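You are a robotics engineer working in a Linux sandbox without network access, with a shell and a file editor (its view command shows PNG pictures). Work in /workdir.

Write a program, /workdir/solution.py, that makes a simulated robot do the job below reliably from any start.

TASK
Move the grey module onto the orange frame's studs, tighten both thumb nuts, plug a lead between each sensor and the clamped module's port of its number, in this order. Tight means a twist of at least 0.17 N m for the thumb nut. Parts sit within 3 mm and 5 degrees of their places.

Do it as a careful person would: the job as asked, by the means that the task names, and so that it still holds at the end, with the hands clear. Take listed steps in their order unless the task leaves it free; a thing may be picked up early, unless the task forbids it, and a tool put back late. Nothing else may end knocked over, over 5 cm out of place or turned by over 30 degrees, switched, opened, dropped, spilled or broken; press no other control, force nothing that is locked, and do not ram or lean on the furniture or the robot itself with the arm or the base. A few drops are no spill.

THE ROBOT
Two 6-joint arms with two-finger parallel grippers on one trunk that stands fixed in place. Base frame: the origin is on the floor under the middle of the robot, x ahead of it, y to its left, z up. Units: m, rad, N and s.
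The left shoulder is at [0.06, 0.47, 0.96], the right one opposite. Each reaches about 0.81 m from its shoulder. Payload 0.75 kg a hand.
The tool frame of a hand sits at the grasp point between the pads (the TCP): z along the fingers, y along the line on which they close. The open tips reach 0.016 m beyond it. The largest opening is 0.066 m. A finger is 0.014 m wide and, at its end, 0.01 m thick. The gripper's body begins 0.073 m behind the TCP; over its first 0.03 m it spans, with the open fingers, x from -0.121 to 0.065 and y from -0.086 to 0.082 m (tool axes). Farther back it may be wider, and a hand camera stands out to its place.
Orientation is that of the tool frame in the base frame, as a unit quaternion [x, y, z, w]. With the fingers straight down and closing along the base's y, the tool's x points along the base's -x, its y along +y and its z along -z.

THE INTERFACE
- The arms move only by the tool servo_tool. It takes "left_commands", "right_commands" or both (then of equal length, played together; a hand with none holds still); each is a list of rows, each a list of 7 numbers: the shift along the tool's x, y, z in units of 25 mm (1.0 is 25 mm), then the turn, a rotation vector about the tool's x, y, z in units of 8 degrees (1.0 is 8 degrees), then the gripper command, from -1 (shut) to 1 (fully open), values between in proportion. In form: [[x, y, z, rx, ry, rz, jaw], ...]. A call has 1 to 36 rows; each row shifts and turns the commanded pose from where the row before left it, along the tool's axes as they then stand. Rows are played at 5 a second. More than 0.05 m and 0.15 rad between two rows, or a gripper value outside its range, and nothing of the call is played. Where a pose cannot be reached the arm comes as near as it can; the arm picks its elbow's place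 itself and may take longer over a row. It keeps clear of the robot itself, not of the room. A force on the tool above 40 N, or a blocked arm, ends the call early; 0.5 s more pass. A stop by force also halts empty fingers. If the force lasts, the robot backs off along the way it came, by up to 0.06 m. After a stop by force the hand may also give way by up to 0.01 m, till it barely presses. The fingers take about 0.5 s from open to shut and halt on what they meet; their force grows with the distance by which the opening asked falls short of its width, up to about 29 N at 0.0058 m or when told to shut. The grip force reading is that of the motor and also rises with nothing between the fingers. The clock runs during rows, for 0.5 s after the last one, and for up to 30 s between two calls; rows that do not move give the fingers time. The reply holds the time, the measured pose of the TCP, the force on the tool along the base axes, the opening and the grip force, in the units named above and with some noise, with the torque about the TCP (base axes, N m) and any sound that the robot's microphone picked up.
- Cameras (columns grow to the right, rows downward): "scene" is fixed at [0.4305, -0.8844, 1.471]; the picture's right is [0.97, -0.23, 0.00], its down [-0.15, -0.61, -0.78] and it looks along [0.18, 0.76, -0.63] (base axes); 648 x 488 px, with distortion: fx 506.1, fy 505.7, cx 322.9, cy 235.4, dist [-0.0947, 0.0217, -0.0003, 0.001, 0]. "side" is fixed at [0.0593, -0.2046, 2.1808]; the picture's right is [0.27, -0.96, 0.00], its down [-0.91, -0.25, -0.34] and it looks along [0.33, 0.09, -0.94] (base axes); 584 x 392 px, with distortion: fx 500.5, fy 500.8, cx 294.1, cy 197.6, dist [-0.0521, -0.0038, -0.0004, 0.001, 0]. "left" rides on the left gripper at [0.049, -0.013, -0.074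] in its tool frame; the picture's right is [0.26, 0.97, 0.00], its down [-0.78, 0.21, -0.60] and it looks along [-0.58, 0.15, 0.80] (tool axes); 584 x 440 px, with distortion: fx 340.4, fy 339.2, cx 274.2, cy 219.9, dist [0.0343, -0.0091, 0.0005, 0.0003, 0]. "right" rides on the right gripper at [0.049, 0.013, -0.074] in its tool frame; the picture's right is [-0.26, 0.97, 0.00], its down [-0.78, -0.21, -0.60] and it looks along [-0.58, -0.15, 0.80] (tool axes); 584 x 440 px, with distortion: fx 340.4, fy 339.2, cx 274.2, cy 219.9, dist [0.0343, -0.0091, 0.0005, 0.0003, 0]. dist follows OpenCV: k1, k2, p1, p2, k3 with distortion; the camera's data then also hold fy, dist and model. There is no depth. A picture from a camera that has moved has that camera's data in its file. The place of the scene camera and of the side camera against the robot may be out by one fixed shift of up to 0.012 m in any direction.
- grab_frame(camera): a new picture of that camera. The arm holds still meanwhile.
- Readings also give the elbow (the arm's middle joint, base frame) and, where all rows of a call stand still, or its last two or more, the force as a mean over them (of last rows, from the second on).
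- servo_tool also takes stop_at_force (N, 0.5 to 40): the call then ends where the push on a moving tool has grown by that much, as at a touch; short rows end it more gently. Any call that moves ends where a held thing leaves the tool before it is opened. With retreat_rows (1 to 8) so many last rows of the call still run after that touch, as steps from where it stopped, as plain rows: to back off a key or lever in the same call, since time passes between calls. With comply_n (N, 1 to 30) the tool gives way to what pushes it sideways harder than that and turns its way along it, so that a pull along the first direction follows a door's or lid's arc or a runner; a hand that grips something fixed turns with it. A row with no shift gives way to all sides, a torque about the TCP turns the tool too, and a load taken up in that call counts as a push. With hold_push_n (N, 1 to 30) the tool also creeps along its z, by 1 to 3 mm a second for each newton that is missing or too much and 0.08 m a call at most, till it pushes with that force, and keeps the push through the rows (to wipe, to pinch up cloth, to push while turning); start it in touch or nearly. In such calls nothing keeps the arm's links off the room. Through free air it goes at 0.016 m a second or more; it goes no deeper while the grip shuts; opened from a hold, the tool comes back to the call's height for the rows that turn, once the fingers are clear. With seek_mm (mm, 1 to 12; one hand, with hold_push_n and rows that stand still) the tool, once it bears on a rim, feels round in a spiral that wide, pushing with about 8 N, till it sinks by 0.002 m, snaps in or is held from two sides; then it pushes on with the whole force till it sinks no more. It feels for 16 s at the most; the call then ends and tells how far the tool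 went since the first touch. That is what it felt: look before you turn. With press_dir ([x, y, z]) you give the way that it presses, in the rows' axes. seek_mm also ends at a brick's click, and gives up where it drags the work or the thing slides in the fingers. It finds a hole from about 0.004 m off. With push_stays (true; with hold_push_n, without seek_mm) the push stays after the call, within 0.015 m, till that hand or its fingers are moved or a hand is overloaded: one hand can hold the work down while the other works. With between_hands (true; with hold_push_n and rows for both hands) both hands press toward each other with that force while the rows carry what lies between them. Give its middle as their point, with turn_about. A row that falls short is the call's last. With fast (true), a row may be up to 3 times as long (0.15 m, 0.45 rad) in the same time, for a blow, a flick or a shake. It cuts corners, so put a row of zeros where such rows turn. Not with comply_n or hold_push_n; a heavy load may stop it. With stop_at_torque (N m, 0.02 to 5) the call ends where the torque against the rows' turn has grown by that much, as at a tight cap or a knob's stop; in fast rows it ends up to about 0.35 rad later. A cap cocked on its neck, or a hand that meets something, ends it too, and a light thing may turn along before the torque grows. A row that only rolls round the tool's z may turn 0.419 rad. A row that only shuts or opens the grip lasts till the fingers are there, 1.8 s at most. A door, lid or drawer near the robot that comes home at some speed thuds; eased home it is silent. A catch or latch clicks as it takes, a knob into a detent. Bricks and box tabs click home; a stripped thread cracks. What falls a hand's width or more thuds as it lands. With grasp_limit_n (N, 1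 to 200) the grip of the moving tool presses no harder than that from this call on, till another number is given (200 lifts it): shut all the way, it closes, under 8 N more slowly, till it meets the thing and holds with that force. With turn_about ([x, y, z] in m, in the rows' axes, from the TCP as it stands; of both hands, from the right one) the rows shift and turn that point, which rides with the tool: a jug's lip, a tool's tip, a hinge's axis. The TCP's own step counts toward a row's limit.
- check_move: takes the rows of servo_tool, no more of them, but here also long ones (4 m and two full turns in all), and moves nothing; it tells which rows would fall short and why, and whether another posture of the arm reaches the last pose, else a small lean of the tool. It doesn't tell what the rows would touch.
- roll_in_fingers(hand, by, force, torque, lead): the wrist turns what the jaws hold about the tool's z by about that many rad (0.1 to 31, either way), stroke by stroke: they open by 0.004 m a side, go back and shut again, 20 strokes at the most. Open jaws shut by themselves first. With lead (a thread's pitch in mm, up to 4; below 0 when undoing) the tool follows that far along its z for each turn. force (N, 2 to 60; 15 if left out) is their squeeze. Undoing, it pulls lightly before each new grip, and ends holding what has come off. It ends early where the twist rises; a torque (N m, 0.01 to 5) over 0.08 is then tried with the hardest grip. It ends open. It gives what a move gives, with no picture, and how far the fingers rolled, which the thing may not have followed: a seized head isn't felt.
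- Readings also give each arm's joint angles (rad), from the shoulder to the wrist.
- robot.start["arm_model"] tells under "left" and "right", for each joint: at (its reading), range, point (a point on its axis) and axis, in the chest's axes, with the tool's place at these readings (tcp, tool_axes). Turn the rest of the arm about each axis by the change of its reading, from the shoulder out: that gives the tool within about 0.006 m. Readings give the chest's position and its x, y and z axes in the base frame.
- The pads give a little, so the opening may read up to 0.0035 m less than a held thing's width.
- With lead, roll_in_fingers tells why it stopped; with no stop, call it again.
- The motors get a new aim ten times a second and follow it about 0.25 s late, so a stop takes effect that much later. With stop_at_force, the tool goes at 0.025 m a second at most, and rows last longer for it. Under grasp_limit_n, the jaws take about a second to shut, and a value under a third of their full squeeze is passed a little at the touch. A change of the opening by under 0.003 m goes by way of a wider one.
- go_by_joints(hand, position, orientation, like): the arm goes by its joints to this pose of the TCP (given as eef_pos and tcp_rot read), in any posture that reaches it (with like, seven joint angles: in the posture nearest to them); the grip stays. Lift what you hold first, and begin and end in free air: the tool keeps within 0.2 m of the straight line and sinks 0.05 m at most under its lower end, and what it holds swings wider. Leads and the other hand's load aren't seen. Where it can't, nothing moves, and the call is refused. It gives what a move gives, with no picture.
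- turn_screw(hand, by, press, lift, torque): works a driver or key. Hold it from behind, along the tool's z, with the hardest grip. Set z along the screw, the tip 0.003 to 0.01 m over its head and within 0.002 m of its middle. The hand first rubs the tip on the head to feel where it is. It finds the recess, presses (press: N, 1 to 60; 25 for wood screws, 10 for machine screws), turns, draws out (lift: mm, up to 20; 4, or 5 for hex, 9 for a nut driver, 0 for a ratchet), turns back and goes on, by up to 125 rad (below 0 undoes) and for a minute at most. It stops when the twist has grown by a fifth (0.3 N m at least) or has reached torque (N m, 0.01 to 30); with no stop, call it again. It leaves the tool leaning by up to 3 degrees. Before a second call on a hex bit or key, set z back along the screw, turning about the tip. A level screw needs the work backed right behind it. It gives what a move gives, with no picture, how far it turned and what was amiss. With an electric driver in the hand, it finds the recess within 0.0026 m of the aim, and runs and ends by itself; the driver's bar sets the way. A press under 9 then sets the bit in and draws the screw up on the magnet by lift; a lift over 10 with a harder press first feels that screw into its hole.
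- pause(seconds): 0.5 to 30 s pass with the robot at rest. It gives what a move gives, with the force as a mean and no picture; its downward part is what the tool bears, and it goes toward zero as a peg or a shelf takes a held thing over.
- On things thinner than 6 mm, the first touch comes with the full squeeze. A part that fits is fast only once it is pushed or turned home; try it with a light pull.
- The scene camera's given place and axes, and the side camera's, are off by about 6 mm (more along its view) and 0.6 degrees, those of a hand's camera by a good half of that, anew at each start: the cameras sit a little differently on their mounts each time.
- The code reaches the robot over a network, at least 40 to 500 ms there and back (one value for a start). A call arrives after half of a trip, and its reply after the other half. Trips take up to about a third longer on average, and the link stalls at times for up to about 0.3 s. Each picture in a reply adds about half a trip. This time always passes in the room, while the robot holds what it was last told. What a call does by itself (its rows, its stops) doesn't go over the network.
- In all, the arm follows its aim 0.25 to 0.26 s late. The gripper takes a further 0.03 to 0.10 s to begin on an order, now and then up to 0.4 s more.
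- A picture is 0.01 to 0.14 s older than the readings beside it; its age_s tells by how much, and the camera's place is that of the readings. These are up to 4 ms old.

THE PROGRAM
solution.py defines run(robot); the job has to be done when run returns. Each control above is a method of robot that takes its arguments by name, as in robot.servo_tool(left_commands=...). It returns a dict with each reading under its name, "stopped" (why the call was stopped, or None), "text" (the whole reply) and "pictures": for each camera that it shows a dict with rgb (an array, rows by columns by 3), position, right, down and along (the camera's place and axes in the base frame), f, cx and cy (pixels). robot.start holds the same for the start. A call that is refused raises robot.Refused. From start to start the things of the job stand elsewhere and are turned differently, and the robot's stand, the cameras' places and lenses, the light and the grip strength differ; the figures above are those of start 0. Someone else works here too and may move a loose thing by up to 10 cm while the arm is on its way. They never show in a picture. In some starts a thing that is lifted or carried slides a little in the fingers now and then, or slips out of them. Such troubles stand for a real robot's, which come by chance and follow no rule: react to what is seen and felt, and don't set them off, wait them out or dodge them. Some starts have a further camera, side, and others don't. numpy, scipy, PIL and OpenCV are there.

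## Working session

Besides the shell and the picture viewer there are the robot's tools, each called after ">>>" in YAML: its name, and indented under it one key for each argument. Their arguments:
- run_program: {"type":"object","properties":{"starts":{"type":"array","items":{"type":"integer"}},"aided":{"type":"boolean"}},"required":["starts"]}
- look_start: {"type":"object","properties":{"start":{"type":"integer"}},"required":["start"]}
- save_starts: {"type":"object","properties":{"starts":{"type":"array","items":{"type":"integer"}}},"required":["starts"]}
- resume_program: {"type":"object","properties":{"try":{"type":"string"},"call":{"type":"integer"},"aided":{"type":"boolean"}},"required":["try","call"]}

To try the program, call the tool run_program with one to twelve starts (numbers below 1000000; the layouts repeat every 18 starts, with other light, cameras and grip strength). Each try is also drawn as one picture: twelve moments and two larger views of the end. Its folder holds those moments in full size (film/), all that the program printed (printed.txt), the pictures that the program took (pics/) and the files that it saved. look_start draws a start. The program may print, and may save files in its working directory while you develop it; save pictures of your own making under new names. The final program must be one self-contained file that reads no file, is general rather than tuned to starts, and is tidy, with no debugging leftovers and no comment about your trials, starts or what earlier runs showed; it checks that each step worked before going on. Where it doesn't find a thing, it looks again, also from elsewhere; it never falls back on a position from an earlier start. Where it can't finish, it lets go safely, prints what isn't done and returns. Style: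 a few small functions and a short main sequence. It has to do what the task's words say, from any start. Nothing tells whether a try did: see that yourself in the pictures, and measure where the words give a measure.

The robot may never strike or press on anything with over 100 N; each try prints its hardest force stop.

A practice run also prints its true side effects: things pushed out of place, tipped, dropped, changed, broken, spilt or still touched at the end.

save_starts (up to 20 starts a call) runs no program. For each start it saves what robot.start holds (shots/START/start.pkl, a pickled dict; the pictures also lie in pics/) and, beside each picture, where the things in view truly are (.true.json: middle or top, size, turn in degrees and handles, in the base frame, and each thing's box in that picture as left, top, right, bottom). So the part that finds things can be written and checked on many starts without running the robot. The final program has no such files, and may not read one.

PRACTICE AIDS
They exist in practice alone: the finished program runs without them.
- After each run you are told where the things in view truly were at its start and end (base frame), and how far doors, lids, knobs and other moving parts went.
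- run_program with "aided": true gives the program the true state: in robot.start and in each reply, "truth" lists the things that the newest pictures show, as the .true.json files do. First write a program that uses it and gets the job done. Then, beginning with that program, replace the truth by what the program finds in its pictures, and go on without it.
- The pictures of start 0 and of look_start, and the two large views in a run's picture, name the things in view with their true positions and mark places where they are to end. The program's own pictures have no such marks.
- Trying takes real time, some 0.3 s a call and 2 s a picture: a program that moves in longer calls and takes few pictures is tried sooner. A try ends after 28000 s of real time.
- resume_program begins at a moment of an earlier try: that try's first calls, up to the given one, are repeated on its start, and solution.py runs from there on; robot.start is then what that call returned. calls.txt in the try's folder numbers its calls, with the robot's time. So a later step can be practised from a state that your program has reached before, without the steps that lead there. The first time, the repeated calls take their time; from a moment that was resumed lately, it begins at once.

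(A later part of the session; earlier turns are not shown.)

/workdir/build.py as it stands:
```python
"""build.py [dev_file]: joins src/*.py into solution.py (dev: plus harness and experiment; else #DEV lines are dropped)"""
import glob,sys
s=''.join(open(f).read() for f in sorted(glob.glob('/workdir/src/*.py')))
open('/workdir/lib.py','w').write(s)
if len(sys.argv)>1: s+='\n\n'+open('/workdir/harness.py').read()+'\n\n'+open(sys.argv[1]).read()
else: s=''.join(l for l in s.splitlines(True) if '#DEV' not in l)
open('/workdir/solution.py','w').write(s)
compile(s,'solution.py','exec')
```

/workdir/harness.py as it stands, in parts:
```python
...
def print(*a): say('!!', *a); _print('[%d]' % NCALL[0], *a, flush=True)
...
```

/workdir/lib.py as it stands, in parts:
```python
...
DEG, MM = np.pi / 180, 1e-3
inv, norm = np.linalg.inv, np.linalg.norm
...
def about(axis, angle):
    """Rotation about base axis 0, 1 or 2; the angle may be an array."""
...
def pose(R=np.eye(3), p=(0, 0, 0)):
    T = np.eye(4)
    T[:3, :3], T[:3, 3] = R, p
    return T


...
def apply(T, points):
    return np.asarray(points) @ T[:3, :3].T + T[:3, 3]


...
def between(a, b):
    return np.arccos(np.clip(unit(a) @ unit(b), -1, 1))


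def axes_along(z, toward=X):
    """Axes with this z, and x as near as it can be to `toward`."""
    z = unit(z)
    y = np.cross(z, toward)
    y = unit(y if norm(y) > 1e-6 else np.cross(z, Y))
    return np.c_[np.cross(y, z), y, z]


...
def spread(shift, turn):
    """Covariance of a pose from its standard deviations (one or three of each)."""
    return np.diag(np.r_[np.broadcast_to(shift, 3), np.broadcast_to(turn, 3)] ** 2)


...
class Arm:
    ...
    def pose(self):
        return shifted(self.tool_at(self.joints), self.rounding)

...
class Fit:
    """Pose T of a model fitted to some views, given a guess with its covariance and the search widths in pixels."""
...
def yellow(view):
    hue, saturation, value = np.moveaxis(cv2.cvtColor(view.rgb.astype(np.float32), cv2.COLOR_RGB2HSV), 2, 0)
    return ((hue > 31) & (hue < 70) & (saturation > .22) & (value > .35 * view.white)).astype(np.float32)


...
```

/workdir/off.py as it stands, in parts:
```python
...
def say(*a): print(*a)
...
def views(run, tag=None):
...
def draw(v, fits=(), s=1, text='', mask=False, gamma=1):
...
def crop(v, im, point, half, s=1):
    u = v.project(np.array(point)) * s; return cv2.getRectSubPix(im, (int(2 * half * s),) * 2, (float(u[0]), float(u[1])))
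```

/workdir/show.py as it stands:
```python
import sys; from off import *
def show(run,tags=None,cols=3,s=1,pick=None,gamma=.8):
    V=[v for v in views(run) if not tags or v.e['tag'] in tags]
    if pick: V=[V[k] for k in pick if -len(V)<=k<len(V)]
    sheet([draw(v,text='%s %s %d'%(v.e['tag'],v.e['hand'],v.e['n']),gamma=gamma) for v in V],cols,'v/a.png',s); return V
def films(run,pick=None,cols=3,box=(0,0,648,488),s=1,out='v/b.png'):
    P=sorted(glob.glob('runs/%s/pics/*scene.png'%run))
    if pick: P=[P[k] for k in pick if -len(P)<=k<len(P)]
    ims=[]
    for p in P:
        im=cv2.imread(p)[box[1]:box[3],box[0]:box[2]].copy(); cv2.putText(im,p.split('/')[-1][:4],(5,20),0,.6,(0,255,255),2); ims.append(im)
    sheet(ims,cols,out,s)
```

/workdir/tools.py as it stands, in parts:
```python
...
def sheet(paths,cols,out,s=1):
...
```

```bash
cd /workdir; for s in 3 4; do echo == $s; grep -v "course\|film\|UNSETT" runs/029_start$s/say.txt | sed -n '/shift/,$p' | cut -c1-200 | sed 's/array//g; s/  */ /g' | head -70; done
```

```text
== 3
[123 313s] shift [5.56 7.16 1.14]
[126 329s] plugs [[384.0, -392.0, 747.0], [431.0, -334.0, 746.0]] [np.float64(0.31), np.float64(0.14)]
[132 343s] plug seen [-2.2 0.2 -0.2 -0.4 0. 2.7] 65 0.85 tilt 0
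[145 390s] hanging left [] False
[147 393s] hanging left [] False
[147 393s] !! USING TRUTH pinch the left camera does not see the plug hang still
[150 397s] hanging left [(62, np.float64(0.87)), (62, np.float64(0.87))] (([-0.04, -3.41, -2.7 ]), ([-0.07, -0.01, 1. ]), [('true', ([-3.6, -3.4, 1.6]), 4, 'est', 4)])
[152 400s] hanging left [(58, np.float64(0.82)), (58, np.float64(0.82)), (58, np.float64(0.82))] (([-0.16, -2.8 , -1.61]), ([-0.07, -0.01, 1. ]), [('true', ([-3.4, -4.2, 0.5]), 4, 'e
[157 406s] caught left 0.0029
[169 442s] hanging right [] False
[171 445s] hanging right [] False
[171 445s] !! USING TRUTH first the right camera does not see the plug hang still
[174 450s] hanging right [] False
[176 453s] hanging right [] False
[176 453s] !! USING TRUTH first the right camera does not see the plug hang still
[184 461s] caught right 0.0138
[185 461s] held plug [ 1.7 0.3 -1.2 -0.1 1.4 0.2] 14 0.24 0.0138 [('true', ([-6.4, -8.7, -1. ]), 60, 'est', 1)]
[195 481s] held plug [-4.6 -0.3 1.5 0. -2.7 -0. ] 19 0.33 0.0138 [('true', ([ -7.8, -11.7, -4.6]), 58, 'est', 3)]
[201 486s] push 8 [-2.95 -0.59 -2.8 ] [-4.3 -2.5 9.8]
[202 487s] push 12 [-2.42 -0.35 -3.06] [2.6 3.1 8. ]
[203 488s] push 16 [-2.9 -0.89 -3.5 ] [2.8 3.8 6.7]
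[204 489s] push 20 [-3.01 -1.39 -4.16] [ 6. 5. 10.4]
[205 489s] peck [0. 0.] at [-3.01 -1.39 -4.16] True
[217 519s] hanging right [(44, np.float64(0.59)), (44, np.float64(0.59))] (([-12.59, -10.72, 3.33]), ([0.19, 0.11, 0.98]), [('true', ([ 9.6, 0.9, -0.3]), 7, 'est', 13)])
[219 522s] hanging right [] False
[221 525s] hanging right [] False
[221 525s] !! USING TRUTH second the right camera does not see the plug hang still
[224 530s] hanging right [(68, np.float64(0.9)), (69, np.float64(0.91)), (69, np.float64(0.91)), (69, np.float64(0.91))] (([ 2.46, -4.01, 0.03]), ([-0.11, 0.05, 0.99]), [('true', ([-
[226 532s] hanging right [(68, np.float64(0.9)), (67, np.float64(0.88)), (68, np.float64(0.9)), (68, np.float64(0.9))] (([ 2.58, -3.97, 0.06]), ([-0.11, 0.05, 0.99]), [('true', ([-5.
[231 540s] caught right 0.0133
[232 540s] held plug [ 0.3 -0.3 -0.1 0. -1. 0. ] 40 0.71 0.0133 [('true', ([-4. , -4.4, -1.8]), 8, 'est', 8)]
[240 556s] held plug [ 0.1 -0.2 -0.3 0.1 0.4 -0.2] 45 0.8 0.0133 [('true', ([-3.1, -4.7, -1.6]), 0, 'est', 0)]
[251 565s] servo_tool {} | heard: snap
[251 565s] push 8 [0.19 0.54 2.36] [-1.4 -1.9 13.4]
[252 566s] push 12 [0.37 0.44 2.35] [-4. -5.4 18.5]
[253 566s] push 16 [0.27 0.42 2.45] [-0.8 -2.7 21.9]
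[254 567s] push 20 [0.32 0.39 2.47] [ 0.7 -0.2 24. ]
[255 567s] peck [0. 0.] at [0.32 0.39 2.47] True
[262 582s] plugs [] []
[264 586s] plugs [] []
[266 596s] plugs [[577.0, -337.0, 746.0]] [np.float64(0.23)]
[272 608s] plug seen [-1.4 -0.3 -0.5 -0.2 0. 0.7] 64 0.84 tilt 0
[279 623s] servo_tool {} | heard: thud
[285 640s] hanging left [(66, np.float64(0.9)), (65, np.float64(0.89)), (49, np.float64(0.68))] (([-14.88, -4.43, 11.54]), ([ 0.06, -0.11, 0.99]), [('true', ([-2.6, 1.3, 3.8]), 5, 
[287 643s] hanging left [(48, np.float64(0.68)), (68, np.float64(0.92)), (49, np.float64(0.69)), (64, np.float64(0.88)), (44, np.float64(0.6))] (([-14.63, -4.68, 11.63]), ([ 0.05, -0.11, 
[289 647s] hanging left [(46, np.float64(0.65)), (57, np.float64(0.79)), (57, np.float64(0.79)), (57, np.float64(0.8))] (([-0.87, 5.86, 4.53]), ([ 0.06, -0.08, 0.99]), [('true', ([-3
[291 650s] hanging left [(54, np.float64(0.76)), (54, np.float64(0.75))] (([-0.56, 4.77, 3.3 ]), ([ 0.06, -0.09, 0.99]), [('true', ([-3.4, -2.7, 1.4]), 5, 'est', 6)])
[295 657s] caught left 0.0029
[307 694s] hanging right [] False
[309 697s] hanging right [] False
[309 697s] !! USING TRUTH first the right camera does not see the plug hang still
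[312 700s] hanging right [] False
[314 703s] hanging right [] False
[314 703s] !! USING TRUTH first the right camera does not see the plug hang still
[319 708s] caught right 0.0133
[320 708s] held plug [ 0.2 -0.3 -3.4 0.1 2.8 -0.2] 17 0.31 0.0133 [('true', ([-4.3, -5.4, -2.2]), 47, 'est', 3)]
[330 724s] held plug [ 2.9 -0.2 -4. 0.1 5. -0.2] 22 0.39 0.0133 [('true', ([-4.1, -4.5, -1.2]), 44, 'est', 5)]
[337 730s] push 8 [-0.07 0.78 3.76] [-11. -5.1 15.1]
[338 731s] push 12 [-0.03 0.81 3.54] [ 5.7 2.4 13.5]
[339 732s] push 16 [0.17 0.69 3.12] [ 8.4 4.6 16.5]
[340 732s] push 20 [-0.29 0.32 0.6 ] [-1.1 -0.2 26. ]
[341 732s] peck [0. 0.] at [-0.29 0.32 0.6 ] True
[353 762s] hanging right [] False
[355 765s] hanging right [] False
[355 765s] !! USING TRUTH second the right camera does not see the plug hang still
[358 770s] hanging right [(63, np.float64(0.87)), (59, np.float64(0.84))] (([1.23, 4.87, 1.09]), ([-0.06, -0.3 , 0.95]), [('true', ([-5.1, -4.9, -0.9]), 19, 'est', 18)])
[360 773s] hanging right [(60, np.float64(0.86)), (59, np.float64(0.84)), (57, np.float64(0.81))] (([1.23, 4.86, 1.07]), ([-0.05, -0.3 , 0.95]), [('true', ([-5.3, -4.9, -0.9]), 19, 'es
[365 784s] caught right 0.0134
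[366 784s] held plug [-0.8 -0.4 1.8 0.2 -3.1 -0.4] 42 0.75 0.0134 [('true', ([-4.7, -5.1, -2. ]), 19, 'est', 19)]
[374 803s] held plug [-0.1 -0.1 -1. -0.1 -0. 0.2] 45 0.8 0.0134 [('true', ([-5.5, -4.7, -0.6]), 1, 'est', 1)]
== 4
[94 287s] shift [ 4.11 -1.23 1.53]
[97 304s] plugs [[333.0, -292.0, 747.0], [440.0, -299.0, 748.0]] [np.float64(0.27), np.float64(0.52)]
[102 316s] plug seen [-0.5 -0.3 -0.1 -0. 0. -0.1] 62 0.82 tilt 0
[113 352s] hanging left [(60, np.float64(0.82)), (65, np.float64(0.9)), (64, np.float64(0.9))] (([ 3.33, -17.08, 10.85]), ([-0.05, 0.05, 1. ]), [('true', ([-2.9, 5.8, 3. ]), 6, '
[115 355s] hanging left [(46, np.float64(0.63)), (65, np.float64(0.9)), (63, np.float64(0.88))] (([ 2.83, -15.59, 11.99]), ([-0.05, 0.05, 1. ]), [('true', ([-3.4, 5.4, 1.9]), 5, 
[117 359s] hanging left [(45, np.float64(0.63)), (43, np.float64(0.6)), (44, np.float64(0.62))] (([1.14, 5.97, 0.38]), ([-0.07, -0.04, 1. ]), [('true', ([-3.1, 1.9, 1.5]), 5, 'est',
[119 362s] hanging left [(57, np.float64(0.81)), (58, np.float64(0.81)), (47, np.float64(0.65))] (([0.87, 3.51, 3.96]), ([-0.06, 0.04, 1. ]), [('true', ([-3.1, 2.1, -2.1]), 5, 'est'
[123 369s] caught left 0.0029
[135 399s] hanging right [] False
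[137 402s] hanging right [] False
[137 402s] !! USING TRUTH first the right camera does not see the plug hang still
[140 408s] hanging right [] False
[142 411s] hanging right [] False
[142 411s] !! USING TRUTH first the right camera does not see the plug hang still
[147 418s] caught right 0.0136
[148 418s] held plug [ 0.6 -0.2 1.6 0. -2. -0. ] 18 0.32 0.0136 [('true', ([-7.5, 0.2, -3.4]), 44, 'est', 2)]
[158 442s] held plug [-3.5 -0.7 -0.9 0.1 -1.2 -0.2] 19 0.35 0.0135 [('true', ([-8.4, 1.5, -6.4]), 48, 'est', 1)]
[169 453s] push 8 [1.1 0.24 2.62] [ 1.7 3.4 12.4]
[170 454s] push 12 [ 0.33 -0.56 -3.71] [ 3.8 3.4 12.2]
[171 455s] push 16 [-1.12 -1.55 -4.02] [7. 8.2 7.5]
[172 456s] push 20 [-1.41 -1.61 -4.32] [ 3.7 3.6 10.9]
[173 456s] peck [0. 0.] at [-1.41 -1.61 -4.32] True
[183 474s] hanging right [] False
[185 477s] hanging right [] False
[185 477s] !! USING TRUTH second the right camera does not see the plug hang still
[188 482s] hanging right [] False
[190 485s] hanging right [] False
[190 485s] !! USING TRUTH second the right camera does not see the plug hang still
[196 493s] caught right 0.0132
[197 493s] held plug [ 1.9 -0. 0.6 -0. 0.3 0.1] 41 0.72 0.0132 [('true', ([-4.9, 1.8, 0.4]), 4, 'est', 0)]
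[205 509s] held plug [ 0.5 -0.1 -1.5 -0. 2.2 0.1] 45 0.79 0.0131 [('true', ([-4.8, 2.1, -0.6]), 4, 'est', 2)]
[213 517s] servo_tool {} | heard: snap
[213 517s] push 8 [ 1.04 -0.27 0.19] [ 2.8 2.5 11.4]
[214 518s] push 12 [ 1.05 -0.1 0.03] [-1.2 -2.3 10. ]
[215 519s] push 16 [ 1. -0.24 0.12] [ 6.9 12. 9.1]
[216 520s] push 20 [ 1.07 -0.1 0.31] [ 4. 4.9 17.6]
[217 520s] peck [0. 0.] at [ 1.07 -0.1 0.31] True
[224 535s] plugs [[440.0, -300.0, 747.0], [474.0, -284.0, 747.0], [399.0, -307.0, 747.0]] [np.float64(0.04), np.float64(0.35), np.float64(0.21)]
[229 543s] plug seen [-0.4 1.3 0. -0.8 -0. -0. ] 68 0.9 tilt 0
[241 575s] hanging left [(45, np.float64(0.63)), (68, np.float64(0.92)), (48, np.float64(0.68)), (68, np.float64(0.92)), (52, np.float64(0.7))] (([-12.11, -2.86, 7.14]), ([ 0.03, -0.11, 
[243 578s] hanging left [(68, np.float64(0.92)), (45, np.float64(0.63)), (68, np.float64(0.92))] (([-12.39, -0.78, 8.09]), ([ 0.03, -0.11, 0.99]), [('true', ([-2.5, 6. , 1.9]), 5,
[245 582s] hanging left [(51, np.float64(0.73)), (63, np.float64(0.86)), (42, np.float64(0.59)), (63, np.float64(0.87)), (43, np.float64(0.6)), (64, np.float64(0.88)), (63, np.float64(0.87))] (([
[247 586s] hanging left [(51, np.float64(0.73)), (41, np.float64(0.58)), (62, np.float64(0.86)), (42, np.float64(0.59)), (63, np.float64(0.87)), (42, np.float64(0.58)), (63, np.float64(0.87)), (48, np
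[251 594s] caught left 0.0028
[263 630s] hanging right [] False
[265 633s] hanging right [] False
[265 633s] !! USING TRUTH first the right camera does not see the plug hang still
[268 637s] hanging right [] False
[270 640s] hanging right [] False
[270 640s] !! USING TRUTH first the right camera does not see the plug hang still
[275 647s] caught right 0.0135
[276 647s] held plug [-4. 0.4 -0.2 -0.1 -0.3 0.3] 13 0.25 0.0135 [('true', ([-2.3, 0.6, -6.3]), 43, 'est', 1)]
[286 666s] held plug [-2.2 0. 3.1 -0. -4.4 0.1] 15 0.29 0.0134 [('true', ([-3.8, -0.9, -7.5]), 44, 'est', 5)]
[293 672s] peck [0. 0.] at [0.9 1.47 9.02] False
[296 674s] held plug [-0.7 -0. 0.7 0. -0.8 -0. ] 16 0.32 0.0134 [('true', ([-4.5, -2.4, -8. ]), 48, 'est', 1)]
[305 683s] peck [ 0. -0.4] at [ 0.8 -0.26 8.08] False
[308 685s] held plug [-0.7 -0.2 0.8 0.1 -0.8 -0.1] 15 0.3 0.0134 [('true', ([-4.8, -3.5, -7.3]), 50, 'est', 1)]
[315 692s] peck [-0.8 0. ] at [-0.7 0.36 8.27] False
[318 694s] held plug [ 0. -0.2 -0.3 0.1 -0.1 -0.1] 14 0.27 0.0134 [('true', ([-3.4, -2.5, -6.3]), 51, 'est', 0)]
[326 702s] peck [-0.4 -0.8] at [ 0.19 -0.35 8.08] False
[329 704s] held plug [-0.2 -0. -0.5 0. -0.3 -0.1] 14 0.29 0.0134 [('true', ([-3.8, -2.1, -8.1]), 52, 'est', 1)]
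[336 710s] peck [-0.8 -0.8] at [-0.41 -0.1 8.21] False
[339 712s] held plug [-0.2 -0.1 0.4 -0. -0.4 0.1] 14 0.28 0.0134 [('true', ([-4.5, -2.9, -7.5]), 52, 'est', 1)]
[347 720s] peck [-0.8 -1.2] at [-0.6 -1.03 7.79] False
[350 722s] held plug [-0. -0.2 -0.1 0.1 0.2 -0.1] 14 0.28 0.0134 [('true', ([-4.4, -3.2, -7.5]), 53, 'est', 0)]
[358 730s] peck [-1.2 1.2] at [-0.67 2.4 8.13] False
[361 732s] held plug [-0.1 -0.3 -0.1 0.1 -1. -0. ] 16 0.31 0.0134 [('true', ([-4.6, -2.7, -7.4]), 53, 'est', 1)]
[368 738s] peck [ 1.2 -1.2] at [ 1.74 -0.78 8. ] False
[371 740s] held plug [ 0. -0.2 0. 0. 0.6 -0. ] 12 0.23 0.0134 [('true', ([-4.4, -2.5, -6.4]), 53, 'est', 0)]
[378 747s] peck [-1.6 -0.4] at [-0.98 0.06 7.54] False
```

```bash
cd /workdir; python3 - <<'E'
from show import *
for run in ('029_start3','029_start4','029_start9','029_start11'):
    V=views(run); print(run,[(k,v.e['tag'],v.e['hand'][0],v.e['n']) for k,v in enumerate(V) if v.e['tag'] in('first','second')])
V=show('029_start4',['first','second'],cols=4,s=.85)
E
```

```text
029_start3 [(36, 'first', 'r', 169), (37, 'first', 'r', 171), (38, 'first', 'r', 174), (39, 'first', 'r', 176), (40, 'first', 'r', 183), (41, 'first', 'r', 185), (45, 'second', 'r', 217), (46, 'second', 'r', 219), (47, 'second', 'r', 221), (48, 'second', 'r', 224), (49, 'second', 'r', 226), (50, 'second', 'r', 230), (51, 'second', 'r', 232), (64, 'first', 'r', 307), (65, 'first', 'r', 309), (66, 'first', 'r', 312), (67, 'first', 'r', 314), (68, 'first', 'r', 318), (69, 'first', 'r', 320), (73, 'second', 'r', 353), (74, 'second', 'r', 355), (75, 'second', 'r', 358), (76, 'second', 'r', 360), (77, 'second', 'r', 364), (78, 'second', 'r', 366)]
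029_start4 [(33, 'first', 'r', 135), (34, 'first', 'r', 137), (35, 'first', 'r', 140), (36, 'first', 'r', 142), (37, 'first', 'r', 146), (38, 'first', 'r', 148), (42, 'second', 'r', 183), (43, 'second', 'r', 185), (44, 'second', 'r', 188), (45, 'second', 'r', 190), (46, 'second', 'r', 195), (47, 'second', 'r', 197), (58, 'first', 'r', 263), (59, 'first', 'r', 265), (60, 'first', 'r', 268), (61, 'first', 'r', 270), (62, 'first', 'r', 274), (63, 'first', 'r', 276), (85, 'second', 'r', 404), (86, 'second', 'r', 406), (87, 'second', 'r', 408), (88, 'second', 'r', 410), (89, 'second', 'r', 413), (90, 'second', 'r', 415), (91, 'second', 'r', 417), (92, 'second', 'r', 419), (93, 'second', 'r', 423), (94, 'second', 'r', 425)]
029_start9 [(31, 'first', 'r', 122), (32, 'first', 'r', 124), (33, 'first', 'r', 126), (34, 'first', 'r', 128), (35, 'first', 'r', 131), (36, 'first', 'r', 133), (40, 'second', 'r', 167), (41, 'second', 'r', 169), (42, 'second', 'r', 172), (43, 'second', 'r', 174), (44, 'second', 'r', 176), (45, 'second', 'r', 178), (46, 'second', 'r', 180), (47, 'second', 'r', 184), (48, 'second', 'r', 186), (59, 'first', 'r', 257), (60, 'first', 'r', 259), (61, 'first', 'r', 261), (62, 'first', 'r', 263), (63, 'first', 'r', 265), (64, 'first', 'r', 268), (65, 'first', 'r', 270), (69, 'second', 'r', 302), (70, 'second', 'r', 304), (71, 'second', 'r', 307), (72, 'second', 'r', 309), (73, 'second', 'r', 313), (74, 'second', 'r', 315)]
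029_start11 [(30, 'first', 'r', 123), (31, 'first', 'r', 125), (32, 'first', 'r', 128), (33, 'first', 'r', 130), (34, 'first', 'r', 133), (35, 'first', 'r', 135), (39, 'second', 'r', 169), (40, 'second', 'r', 171), (41, 'second', 'r', 173), (42, 'second', 'r', 175), (43, 'second', 'r', 178), (44, 'second', 'r', 180), (57, 'first', 'r', 252), (58, 'first', 'r', 254), (59, 'first', 'r', 257), (60, 'first', 'r', 259), (61, 'first', 'r', 262), (62, 'first', 'r', 264), (66, 'second', 'r', 297), (67, 'second', 'r', 299), (68, 'second', 'r', 302), (69, 'second', 'r', 304), (70, 'second', 'r', 306), (71, 'second', 'r', 308), (72, 'second', 'r', 310), (73, 'second', 'r', 317), (74, 'second', 'r', 319)]
```

View /workdir/v/a.png

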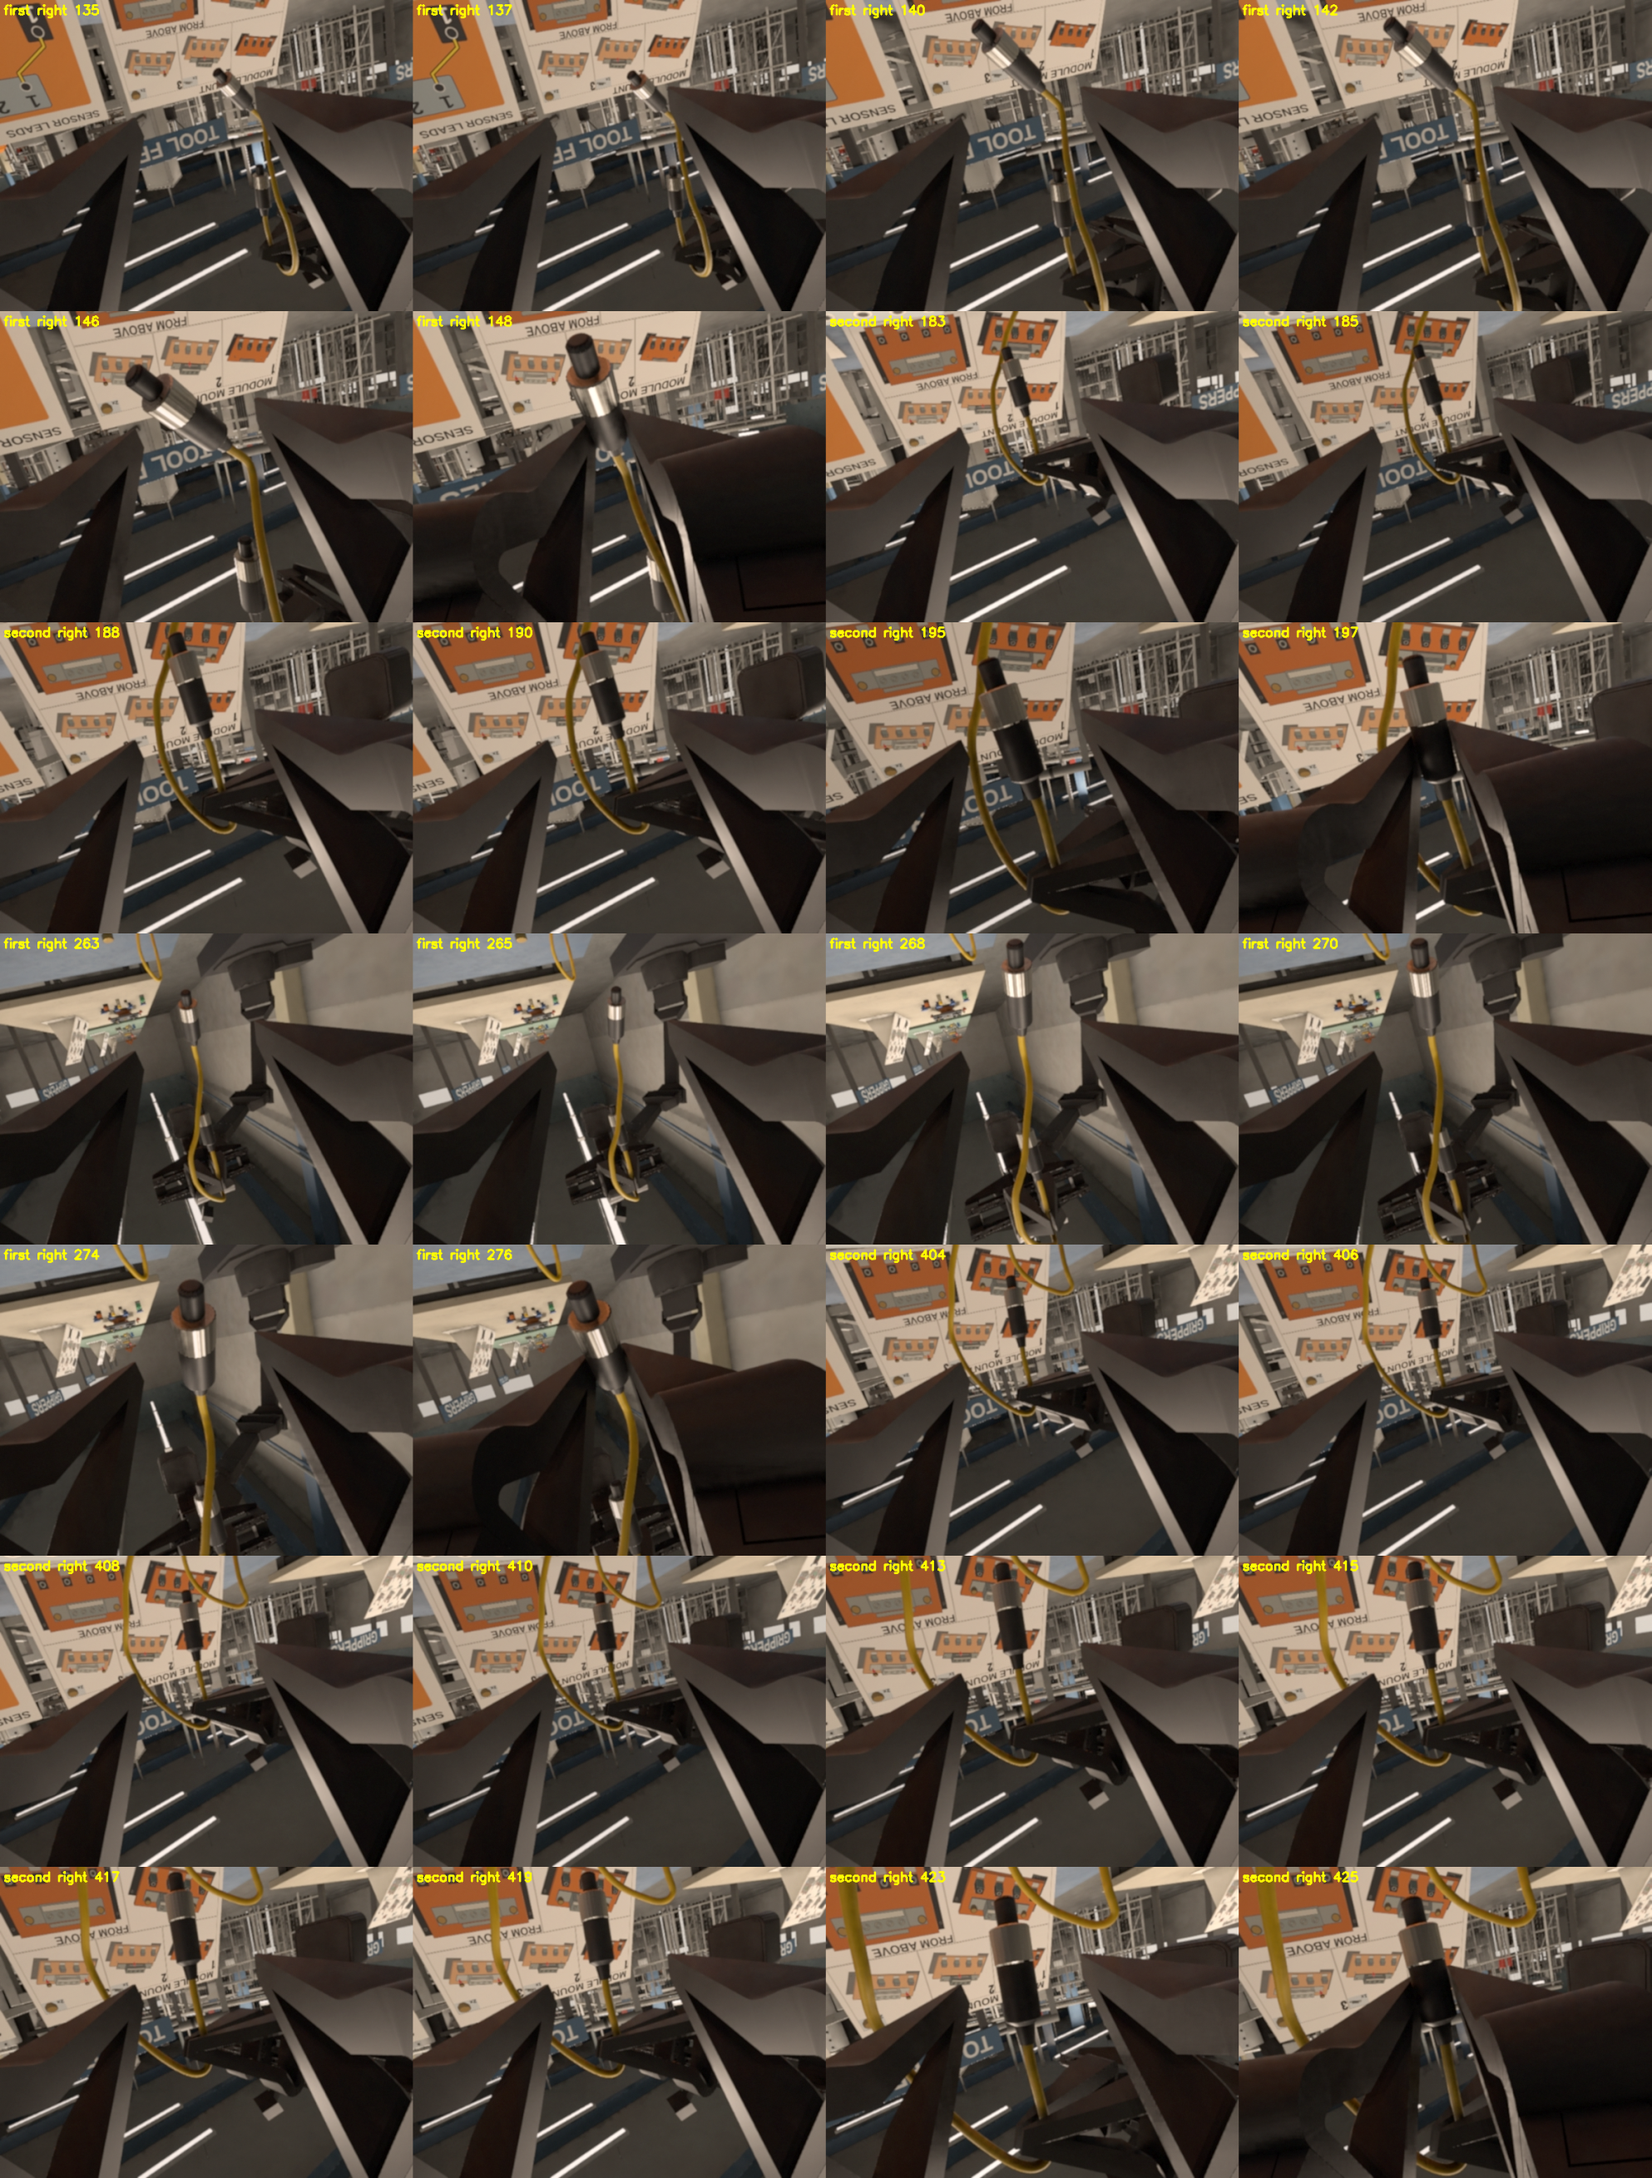

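```bash
cd /workdir
cat > t22.py <<'E'
from off import *
def truth_plugs(v):
    return [t for t in v.e['truth'] if t['name']=='lead plug' and t['centre'][2]>.8]
if __name__=='__main__':
    ims=[]
    for run,ks in (('029_start4',(42,44,85,89)),('029_start3',(46,73)),('029_start11',(39,66)),('029_start9',(40,69))):
        V=views(run)
        for k in ks:
            v=V[k]; y=yellow(v); im=draw(v,text='%s %d'%(run[4:],k),mask=True); im[y>0]=(0,255,255); ims.append(im)
            print(run,k,v.white,[(t['centre'],t['tilt']) for t in truth_plugs(v)], v.T[:3,3])
    sheet(ims,4,'v/a.png',.8)
    print(v.e['truth'][:3])
E
python3 t22.py
```

```text
029_start4 42 163.33333 [([0.385, 0.077, 0.932], 6), ([0.405, 0.089, 0.814], 39)] [ 0.2  -0.    0.95]
029_start4 44 150.0 [([0.384, 0.077, 0.932], 6), ([0.4, 0.09, 0.814], 35)] [0.26 0.02 0.95]
029_start4 85 155.33333 [([0.394, 0.114, 0.835], 1), ([0.388, 0.047, 0.932], 6), ([0.384, 0.0, 0.815], 36)] [ 0.22 -0.06  0.95]
029_start4 89 156.0 [([0.394, 0.114, 0.835], 1), ([0.388, 0.047, 0.933], 6), ([0.384, -0.005, 0.817], 37)] [ 0.27 -0.03  0.95]
029_start3 46 163.33333 [([0.456, -0.032, 0.819], 44), ([0.445, -0.021, 0.934], 7)] [ 0.26 -0.1   0.95]
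029_start3 73 165.0 [([0.444, 0.014, 0.835], 1), ([0.443, -0.041, 0.935], 19), ([0.457, -0.084, 0.82], 37)] [ 0.26 -0.12  0.96]
029_start11 39 204.33333 [([0.386, 0.128, 0.931], 7), ([0.498, 0.098, 0.845], 0)] [0.21 0.05 0.95]
029_start11 66 203.66667 [([0.394, 0.164, 0.835], 1), ([0.498, 0.098, 0.845], 0), ([0.498, 0.066, 0.845], 1), ([0.403, 0.105, 0.934], 26)] [ 0.23 -0.01  0.95]
029_start9 40 153.66667 [([0.483, 0.082, 0.933], 9), ([0.597, 0.046, 0.845], 2)] [0.3  0.02 0.95]
029_start9 69 143.33333 [([0.494, 0.114, 0.835], 1), ([0.597, 0.047, 0.845], 1), ([0.596, 0.019, 0.851], 9), ([0.499, 0.054, 0.939], 15)] [ 0.44 -0.15  0.95]
[{'name': 'small electronic module', 'centre': [0.589, -0.001, 0.805], 'size': [0.244, 0.056, 0.046], 'yaw': -90.0, 'tilt': 0, 'foot_top_z': [0.782, 0.828]}, {'name': 'thumb nut', 'centre': [0.529, 0.237, 0.75], 'size': [0.024, 0.024, 0.02], 'yaw': -65.0, 'tilt': 0, 'foot_top_z': [0.74, 0.76]}, {'name': 'thumb nut', 'centre': [0.64, 0.264, 0.75], 'size': [0.024, 0.024, 0.02], 'yaw': 108.0, 'tilt': 0, 'foot_top_z': [0.74, 0.76]}]
```

View /workdir/v/a.png

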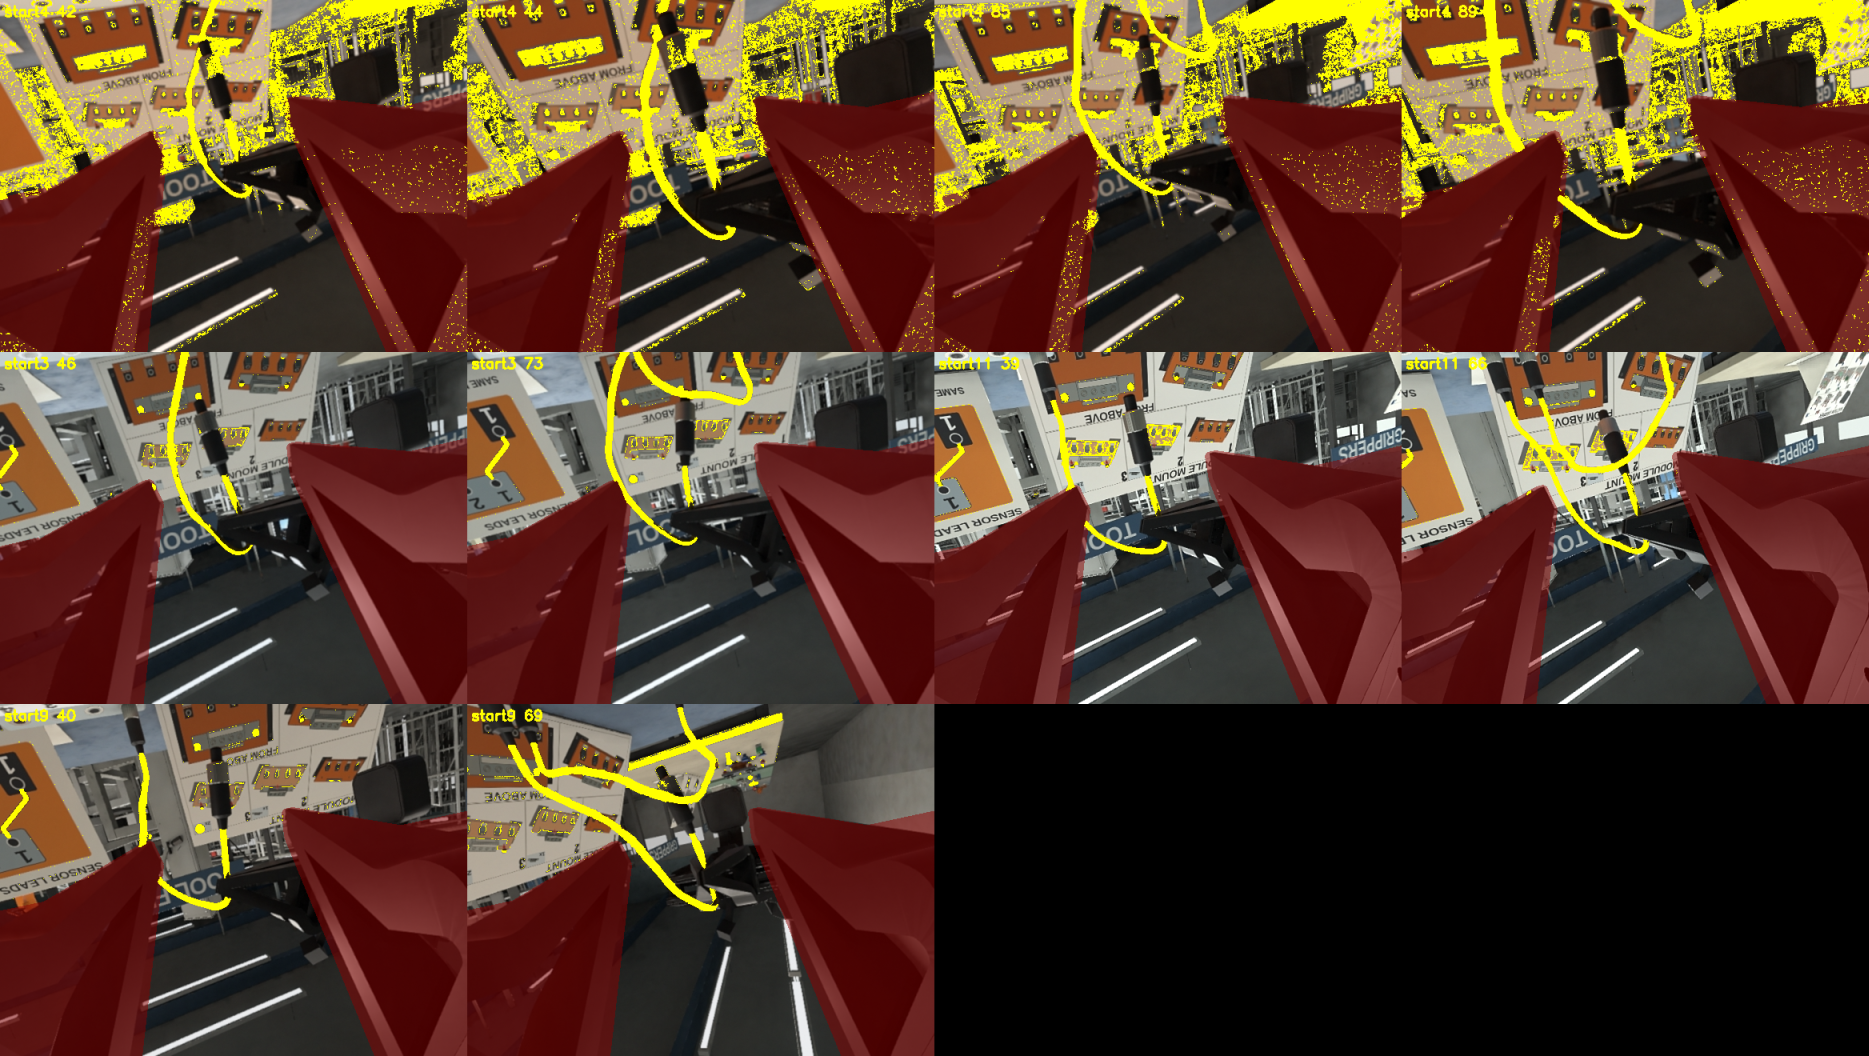

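```bash
cd /workdir; cat > t22.py <<'E'
from off import *
import time
SHIFT={'029_start3':(4.5,4.7,1),'029_start4':(4.5,-1.8,1),'029_start9':None,'029_start11':None}
def cases():
    out=[]
    for run in SHIFT:
        sh=[l for l in open('runs/%s/say.txt'%run) if 'shift' in l][0].split('[')[-1].strip(']\n').split(); sh=np.array(SHIFT[run] or sh,float)/1000
        last=None
        for k,v in enumerate(views(run)):
            if v.e['tag'] not in('first','second','pinch') or v.gape<.03: continue
            if last is not None and norm(last-v.T[:3,3])<.003: continue
            last=v.T[:3,3]
            P=[t for t in v.e['truth'] if t['name']=='lead plug' and t['centre'][2]>.88]
            if not P: continue
            t=min(P,key=lambda t:t['centre'][2]); out.append((run,k,v,np.array(t['centre'])+sh,t['tilt']))
    return out
if __name__=='__main__':
    ims=[];R=[]
    for run,k,v,c,tilt in cases():
        best=None
        for a in range(0,360,30):
            z=about(2,a*DEG)@about(1,tilt*DEG)@Z; g=pose(axes_along(z),c-.027*z)
            px=norm(c-v.T[:3,3])/340
            f=Fit([v],plug_edges,g,spread(.008,.2),np.maximum(np.array([5,3,2,1.2,1])*MM/px,(6,4,3,3,3)))
            if best is None or f.support>best.support: best=f
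        f=best; print(run[4:],k,v.e['tag'],'d %.2f'%norm(c-v.T[:3,3]),'tilt',tilt,round(between(f.T[:3,2],Z)/DEG),int(f.support),round(f.share,2),(apply(f.T,.027*Z)-c)*1000)
        R.append(f.T)
        s=2 if px<.00045 else 3; h=.045/px
        ims.append(cv2.resize(crop(v,draw(v,[(plug_edges,f.T)],s=s,gamma=.7),c,h,s),(240,240))); cv2.putText(ims[-1],'%s %d %.2f'%(run[9:],k,f.share),(3,14),0,.5,(0,255,255),1)
    pickle.dump(R,open('v/hang.pkl','wb'))
    sheet(ims[:64],8,'v/a.png',1)
E
python3 t22.py
```

```text
start3 31 pinch d 0.19 tilt 4 4 60 0.81 [-0.56 -2.76 -3.46]
start3 33 pinch d 0.15 tilt 4 4 61 0.85 [-0.93 -0.27 -1.4 ]
start3 35 pinch d 0.15 tilt 4 5 46 0.71 [-1.4   0.68  1.06]
start3 36 first d 0.22 tilt 61 60 29 0.79 [ 0.12  1.8  -0.5 ]
start3 38 first d 0.13 tilt 61 60 47 0.74 [ 0.09  0.28 -0.38]
start3 40 first d 0.09 tilt 61 60 53 0.74 [-0.22 -0.94  0.37]
start3 45 second d 0.20 tilt 7 6 70 0.92 [ 2.04  0.37 -0.13]
start3 48 second d 0.13 tilt 7 7 69 0.91 [ 0.67 -0.27  1.01]
start3 50 second d 0.09 tilt 8 8 62 0.82 [ 0.19 -0.65  0.92]
start3 59 pinch d 0.20 tilt 5 5 66 0.89 [-1.54 -2.13 -1.1 ]
start3 61 pinch d 0.14 tilt 5 6 57 0.8 [-1.29 -0.89 -1.41]
start3 63 pinch d 0.15 tilt 5 5 46 0.7 [-1.75 -0.74 -1.42]
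start3 64 first d 0.21 tilt 47 46 63 0.86 [-0.22  4.73 -2.48]
start3 66 first d 0.13 tilt 46 44 53 0.73 [-0.43  6.24 -1.66]
start3 68 first d 0.09 tilt 46 45 53 0.74 [-0.21  0.35 -0.66]
start3 73 second d 0.21 tilt 19 17 67 0.86 [ 1.5   0.82 -0.49]
start3 75 second d 0.13 tilt 19 18 64 0.85 [ 0.18 -0.06  0.01]
start3 77 second d 0.09 tilt 19 19 62 0.83 [-0.75 -0.31  0.67]
start4 28 pinch d 0.20 tilt 6 5 67 0.89 [-1.13 -0.92 -1.18]
start4 30 pinch d 0.14 tilt 5 5 62 0.86 [-1.66 -0.7  -0.04]
start4 32 pinch d 0.15 tilt 5 5 49 0.79 [-1.36 -0.67 -0.67]
start4 33 first d 0.21 tilt 49 49 64 0.9 [ 1.2   1.22 -0.6 ]
start4 35 first d 0.14 tilt 50 51 61 0.82 [-0.7  -1.04 -1.61]
start4 37 first d 0.10 tilt 50 50 61 0.81 [-0.63 -0.42 -1.41]
start4 42 second d 0.20 tilt 6 8 67 0.87 [ 1.34  0.61 -1.69]
start4 44 second d 0.14 tilt 6 7 67 0.89 [ 0.53 -0.44 -0.81]
start4 46 second d 0.09 tilt 7 6 65 0.84 [-0.17  0.04 -0.9 ]
start4 53 pinch d 0.20 tilt 5 6 69 0.89 [-0.86 -1.95 -0.56]
start4 55 pinch d 0.14 tilt 5 6 63 0.87 [-1.31 -0.73  0.47]
start4 57 pinch d 0.14 tilt 5 6 54 0.83 [-1.23 -0.95  1.13]
start4 58 first d 0.20 tilt 44 43 55 0.72 [-2.95  4.84 -0.53]
start4 60 first d 0.14 tilt 44 43 52 0.69 [-2.45  2.23 -0.31]
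start4 62 first d 0.09 tilt 44 43 48 0.65 [-1.1   0.59 -0.11]
start4 85 second d 0.20 tilt 6 5 55 0.81 [ 2.73  1.51 -1.84]
start4 89 second d 0.14 tilt 6 5 52 0.77 [-0.73 -0.8  -1.65]
start4 93 second d 0.09 tilt 5 5 53 0.8 [-0.97 -0.46 -0.96]
start9 25 pinch d 0.18 tilt 5 6 66 0.91 [-0.13  1.01 -1.42]
start9 28 pinch d 0.15 tilt 5 6 63 0.85 [-0.81  1.57 -1.29]
start9 30 pinch d 0.15 tilt 5 6 47 0.73 [-0.5   1.56  0.42]
start9 31 first d 0.21 tilt 42 42 73 0.93 [-1.49  0.28 -2.43]
start9 33 first d 0.13 tilt 42 42 63 0.89 [-1.45  1.39 -1.46]
start9 35 first d 0.09 tilt 42 41 67 0.89 [-2.02 -1.02 -1.59]
start9 40 second d 0.20 tilt 9 9 68 0.88 [ 1.2   1.47 -0.6 ]
start9 42 second d 0.14 tilt 8 9 71 0.92 [-0.85  0.6  -0.04]
start9 47 second d 0.10 tilt 9 9 65 0.84 [-0.96 -0.08  0.37]
start9 54 pinch d 0.19 tilt 7 6 64 0.92 [-0.68  1.96 -0.74]
start9 56 pinch d 0.14 tilt 7 6 63 0.87 [-0.95  1.38 -0.76]
start9 58 pinch d 0.14 tilt 7 4 51 0.79 [-0.83  1.98  1.59]
start9 59 first d 0.24 tilt 31 30 63 0.84 [-1.8   2.57 -3.78]
start9 62 first d 0.14 tilt 31 29 55 0.7 [-1.    0.9  -1.49]
start9 64 first d 0.10 tilt 31 29 67 0.85 [-0.85  0.08 -0.72]
start9 69 second d 0.21 tilt 15 15 62 0.8 [-0.56  2.08 -0.66]
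start9 71 second d 0.14 tilt 15 16 67 0.84 [-1.13  0.5  -0.78]
start9 73 second d 0.09 tilt 16 16 61 0.79 [-1.95 -0.11 -1.35]
start11 25 pinch d 0.20 tilt 5 5 65 0.89 [-0.4  -1.52 -1.39]
start11 27 pinch d 0.14 tilt 5 5 59 0.83 [-1.03 -0.93 -0.33]
start11 29 pinch d 0.14 tilt 5 6 46 0.71 [-0.87 -0.75 -2.09]
start11 30 first d 0.20 tilt 28 25 73 0.95 [ 2.56  0.45 -0.32]
start11 32 first d 0.14 tilt 27 27 69 0.91 [-2.2   0.07 -0.45]
start11 34 first d 0.10 tilt 27 27 66 0.88 [-1.24 -0.27 -0.59]
start11 39 second d 0.20 tilt 7 4 71 0.94 [-2.27 -0.15 -1.71]
start11 41 second d 0.14 tilt 7 7 72 0.95 [-3.77 -0.98 -1.48]
start11 43 second d 0.10 tilt 7 6 69 0.89 [-3.47 -0.47 -1.09]
start11 50 pinch d 0.21 tilt 5 6 66 0.9 [-0.23 -1.1  -1.92]
start11 54 pinch d 0.14 tilt 5 5 61 0.82 [-0.69 -0.15 -1.19]
start11 56 pinch d 0.15 tilt 5 7 43 0.68 [0.   0.82 0.39]
start11 57 first d 0.21 tilt 24 19 69 0.87 [ 0.51  1.76 -0.16]
start11 59 first d 0.14 tilt 25 25 66 0.86 [ 0.34 -0.78 -0.04]
start11 61 first d 0.09 tilt 25 25 69 0.89 [-0.53 -0.82  0.22]
start11 66 second d 0.22 tilt 26 25 56 0.81 [-1.36  0.99 -0.94]
start11 68 second d 0.14 tilt 26 26 57 0.83 [-2.62  0.17 -1.  ]
start11 73 second d 0.11 tilt 50 49 58 0.75 [-2.88  0.24 -1.28]
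```

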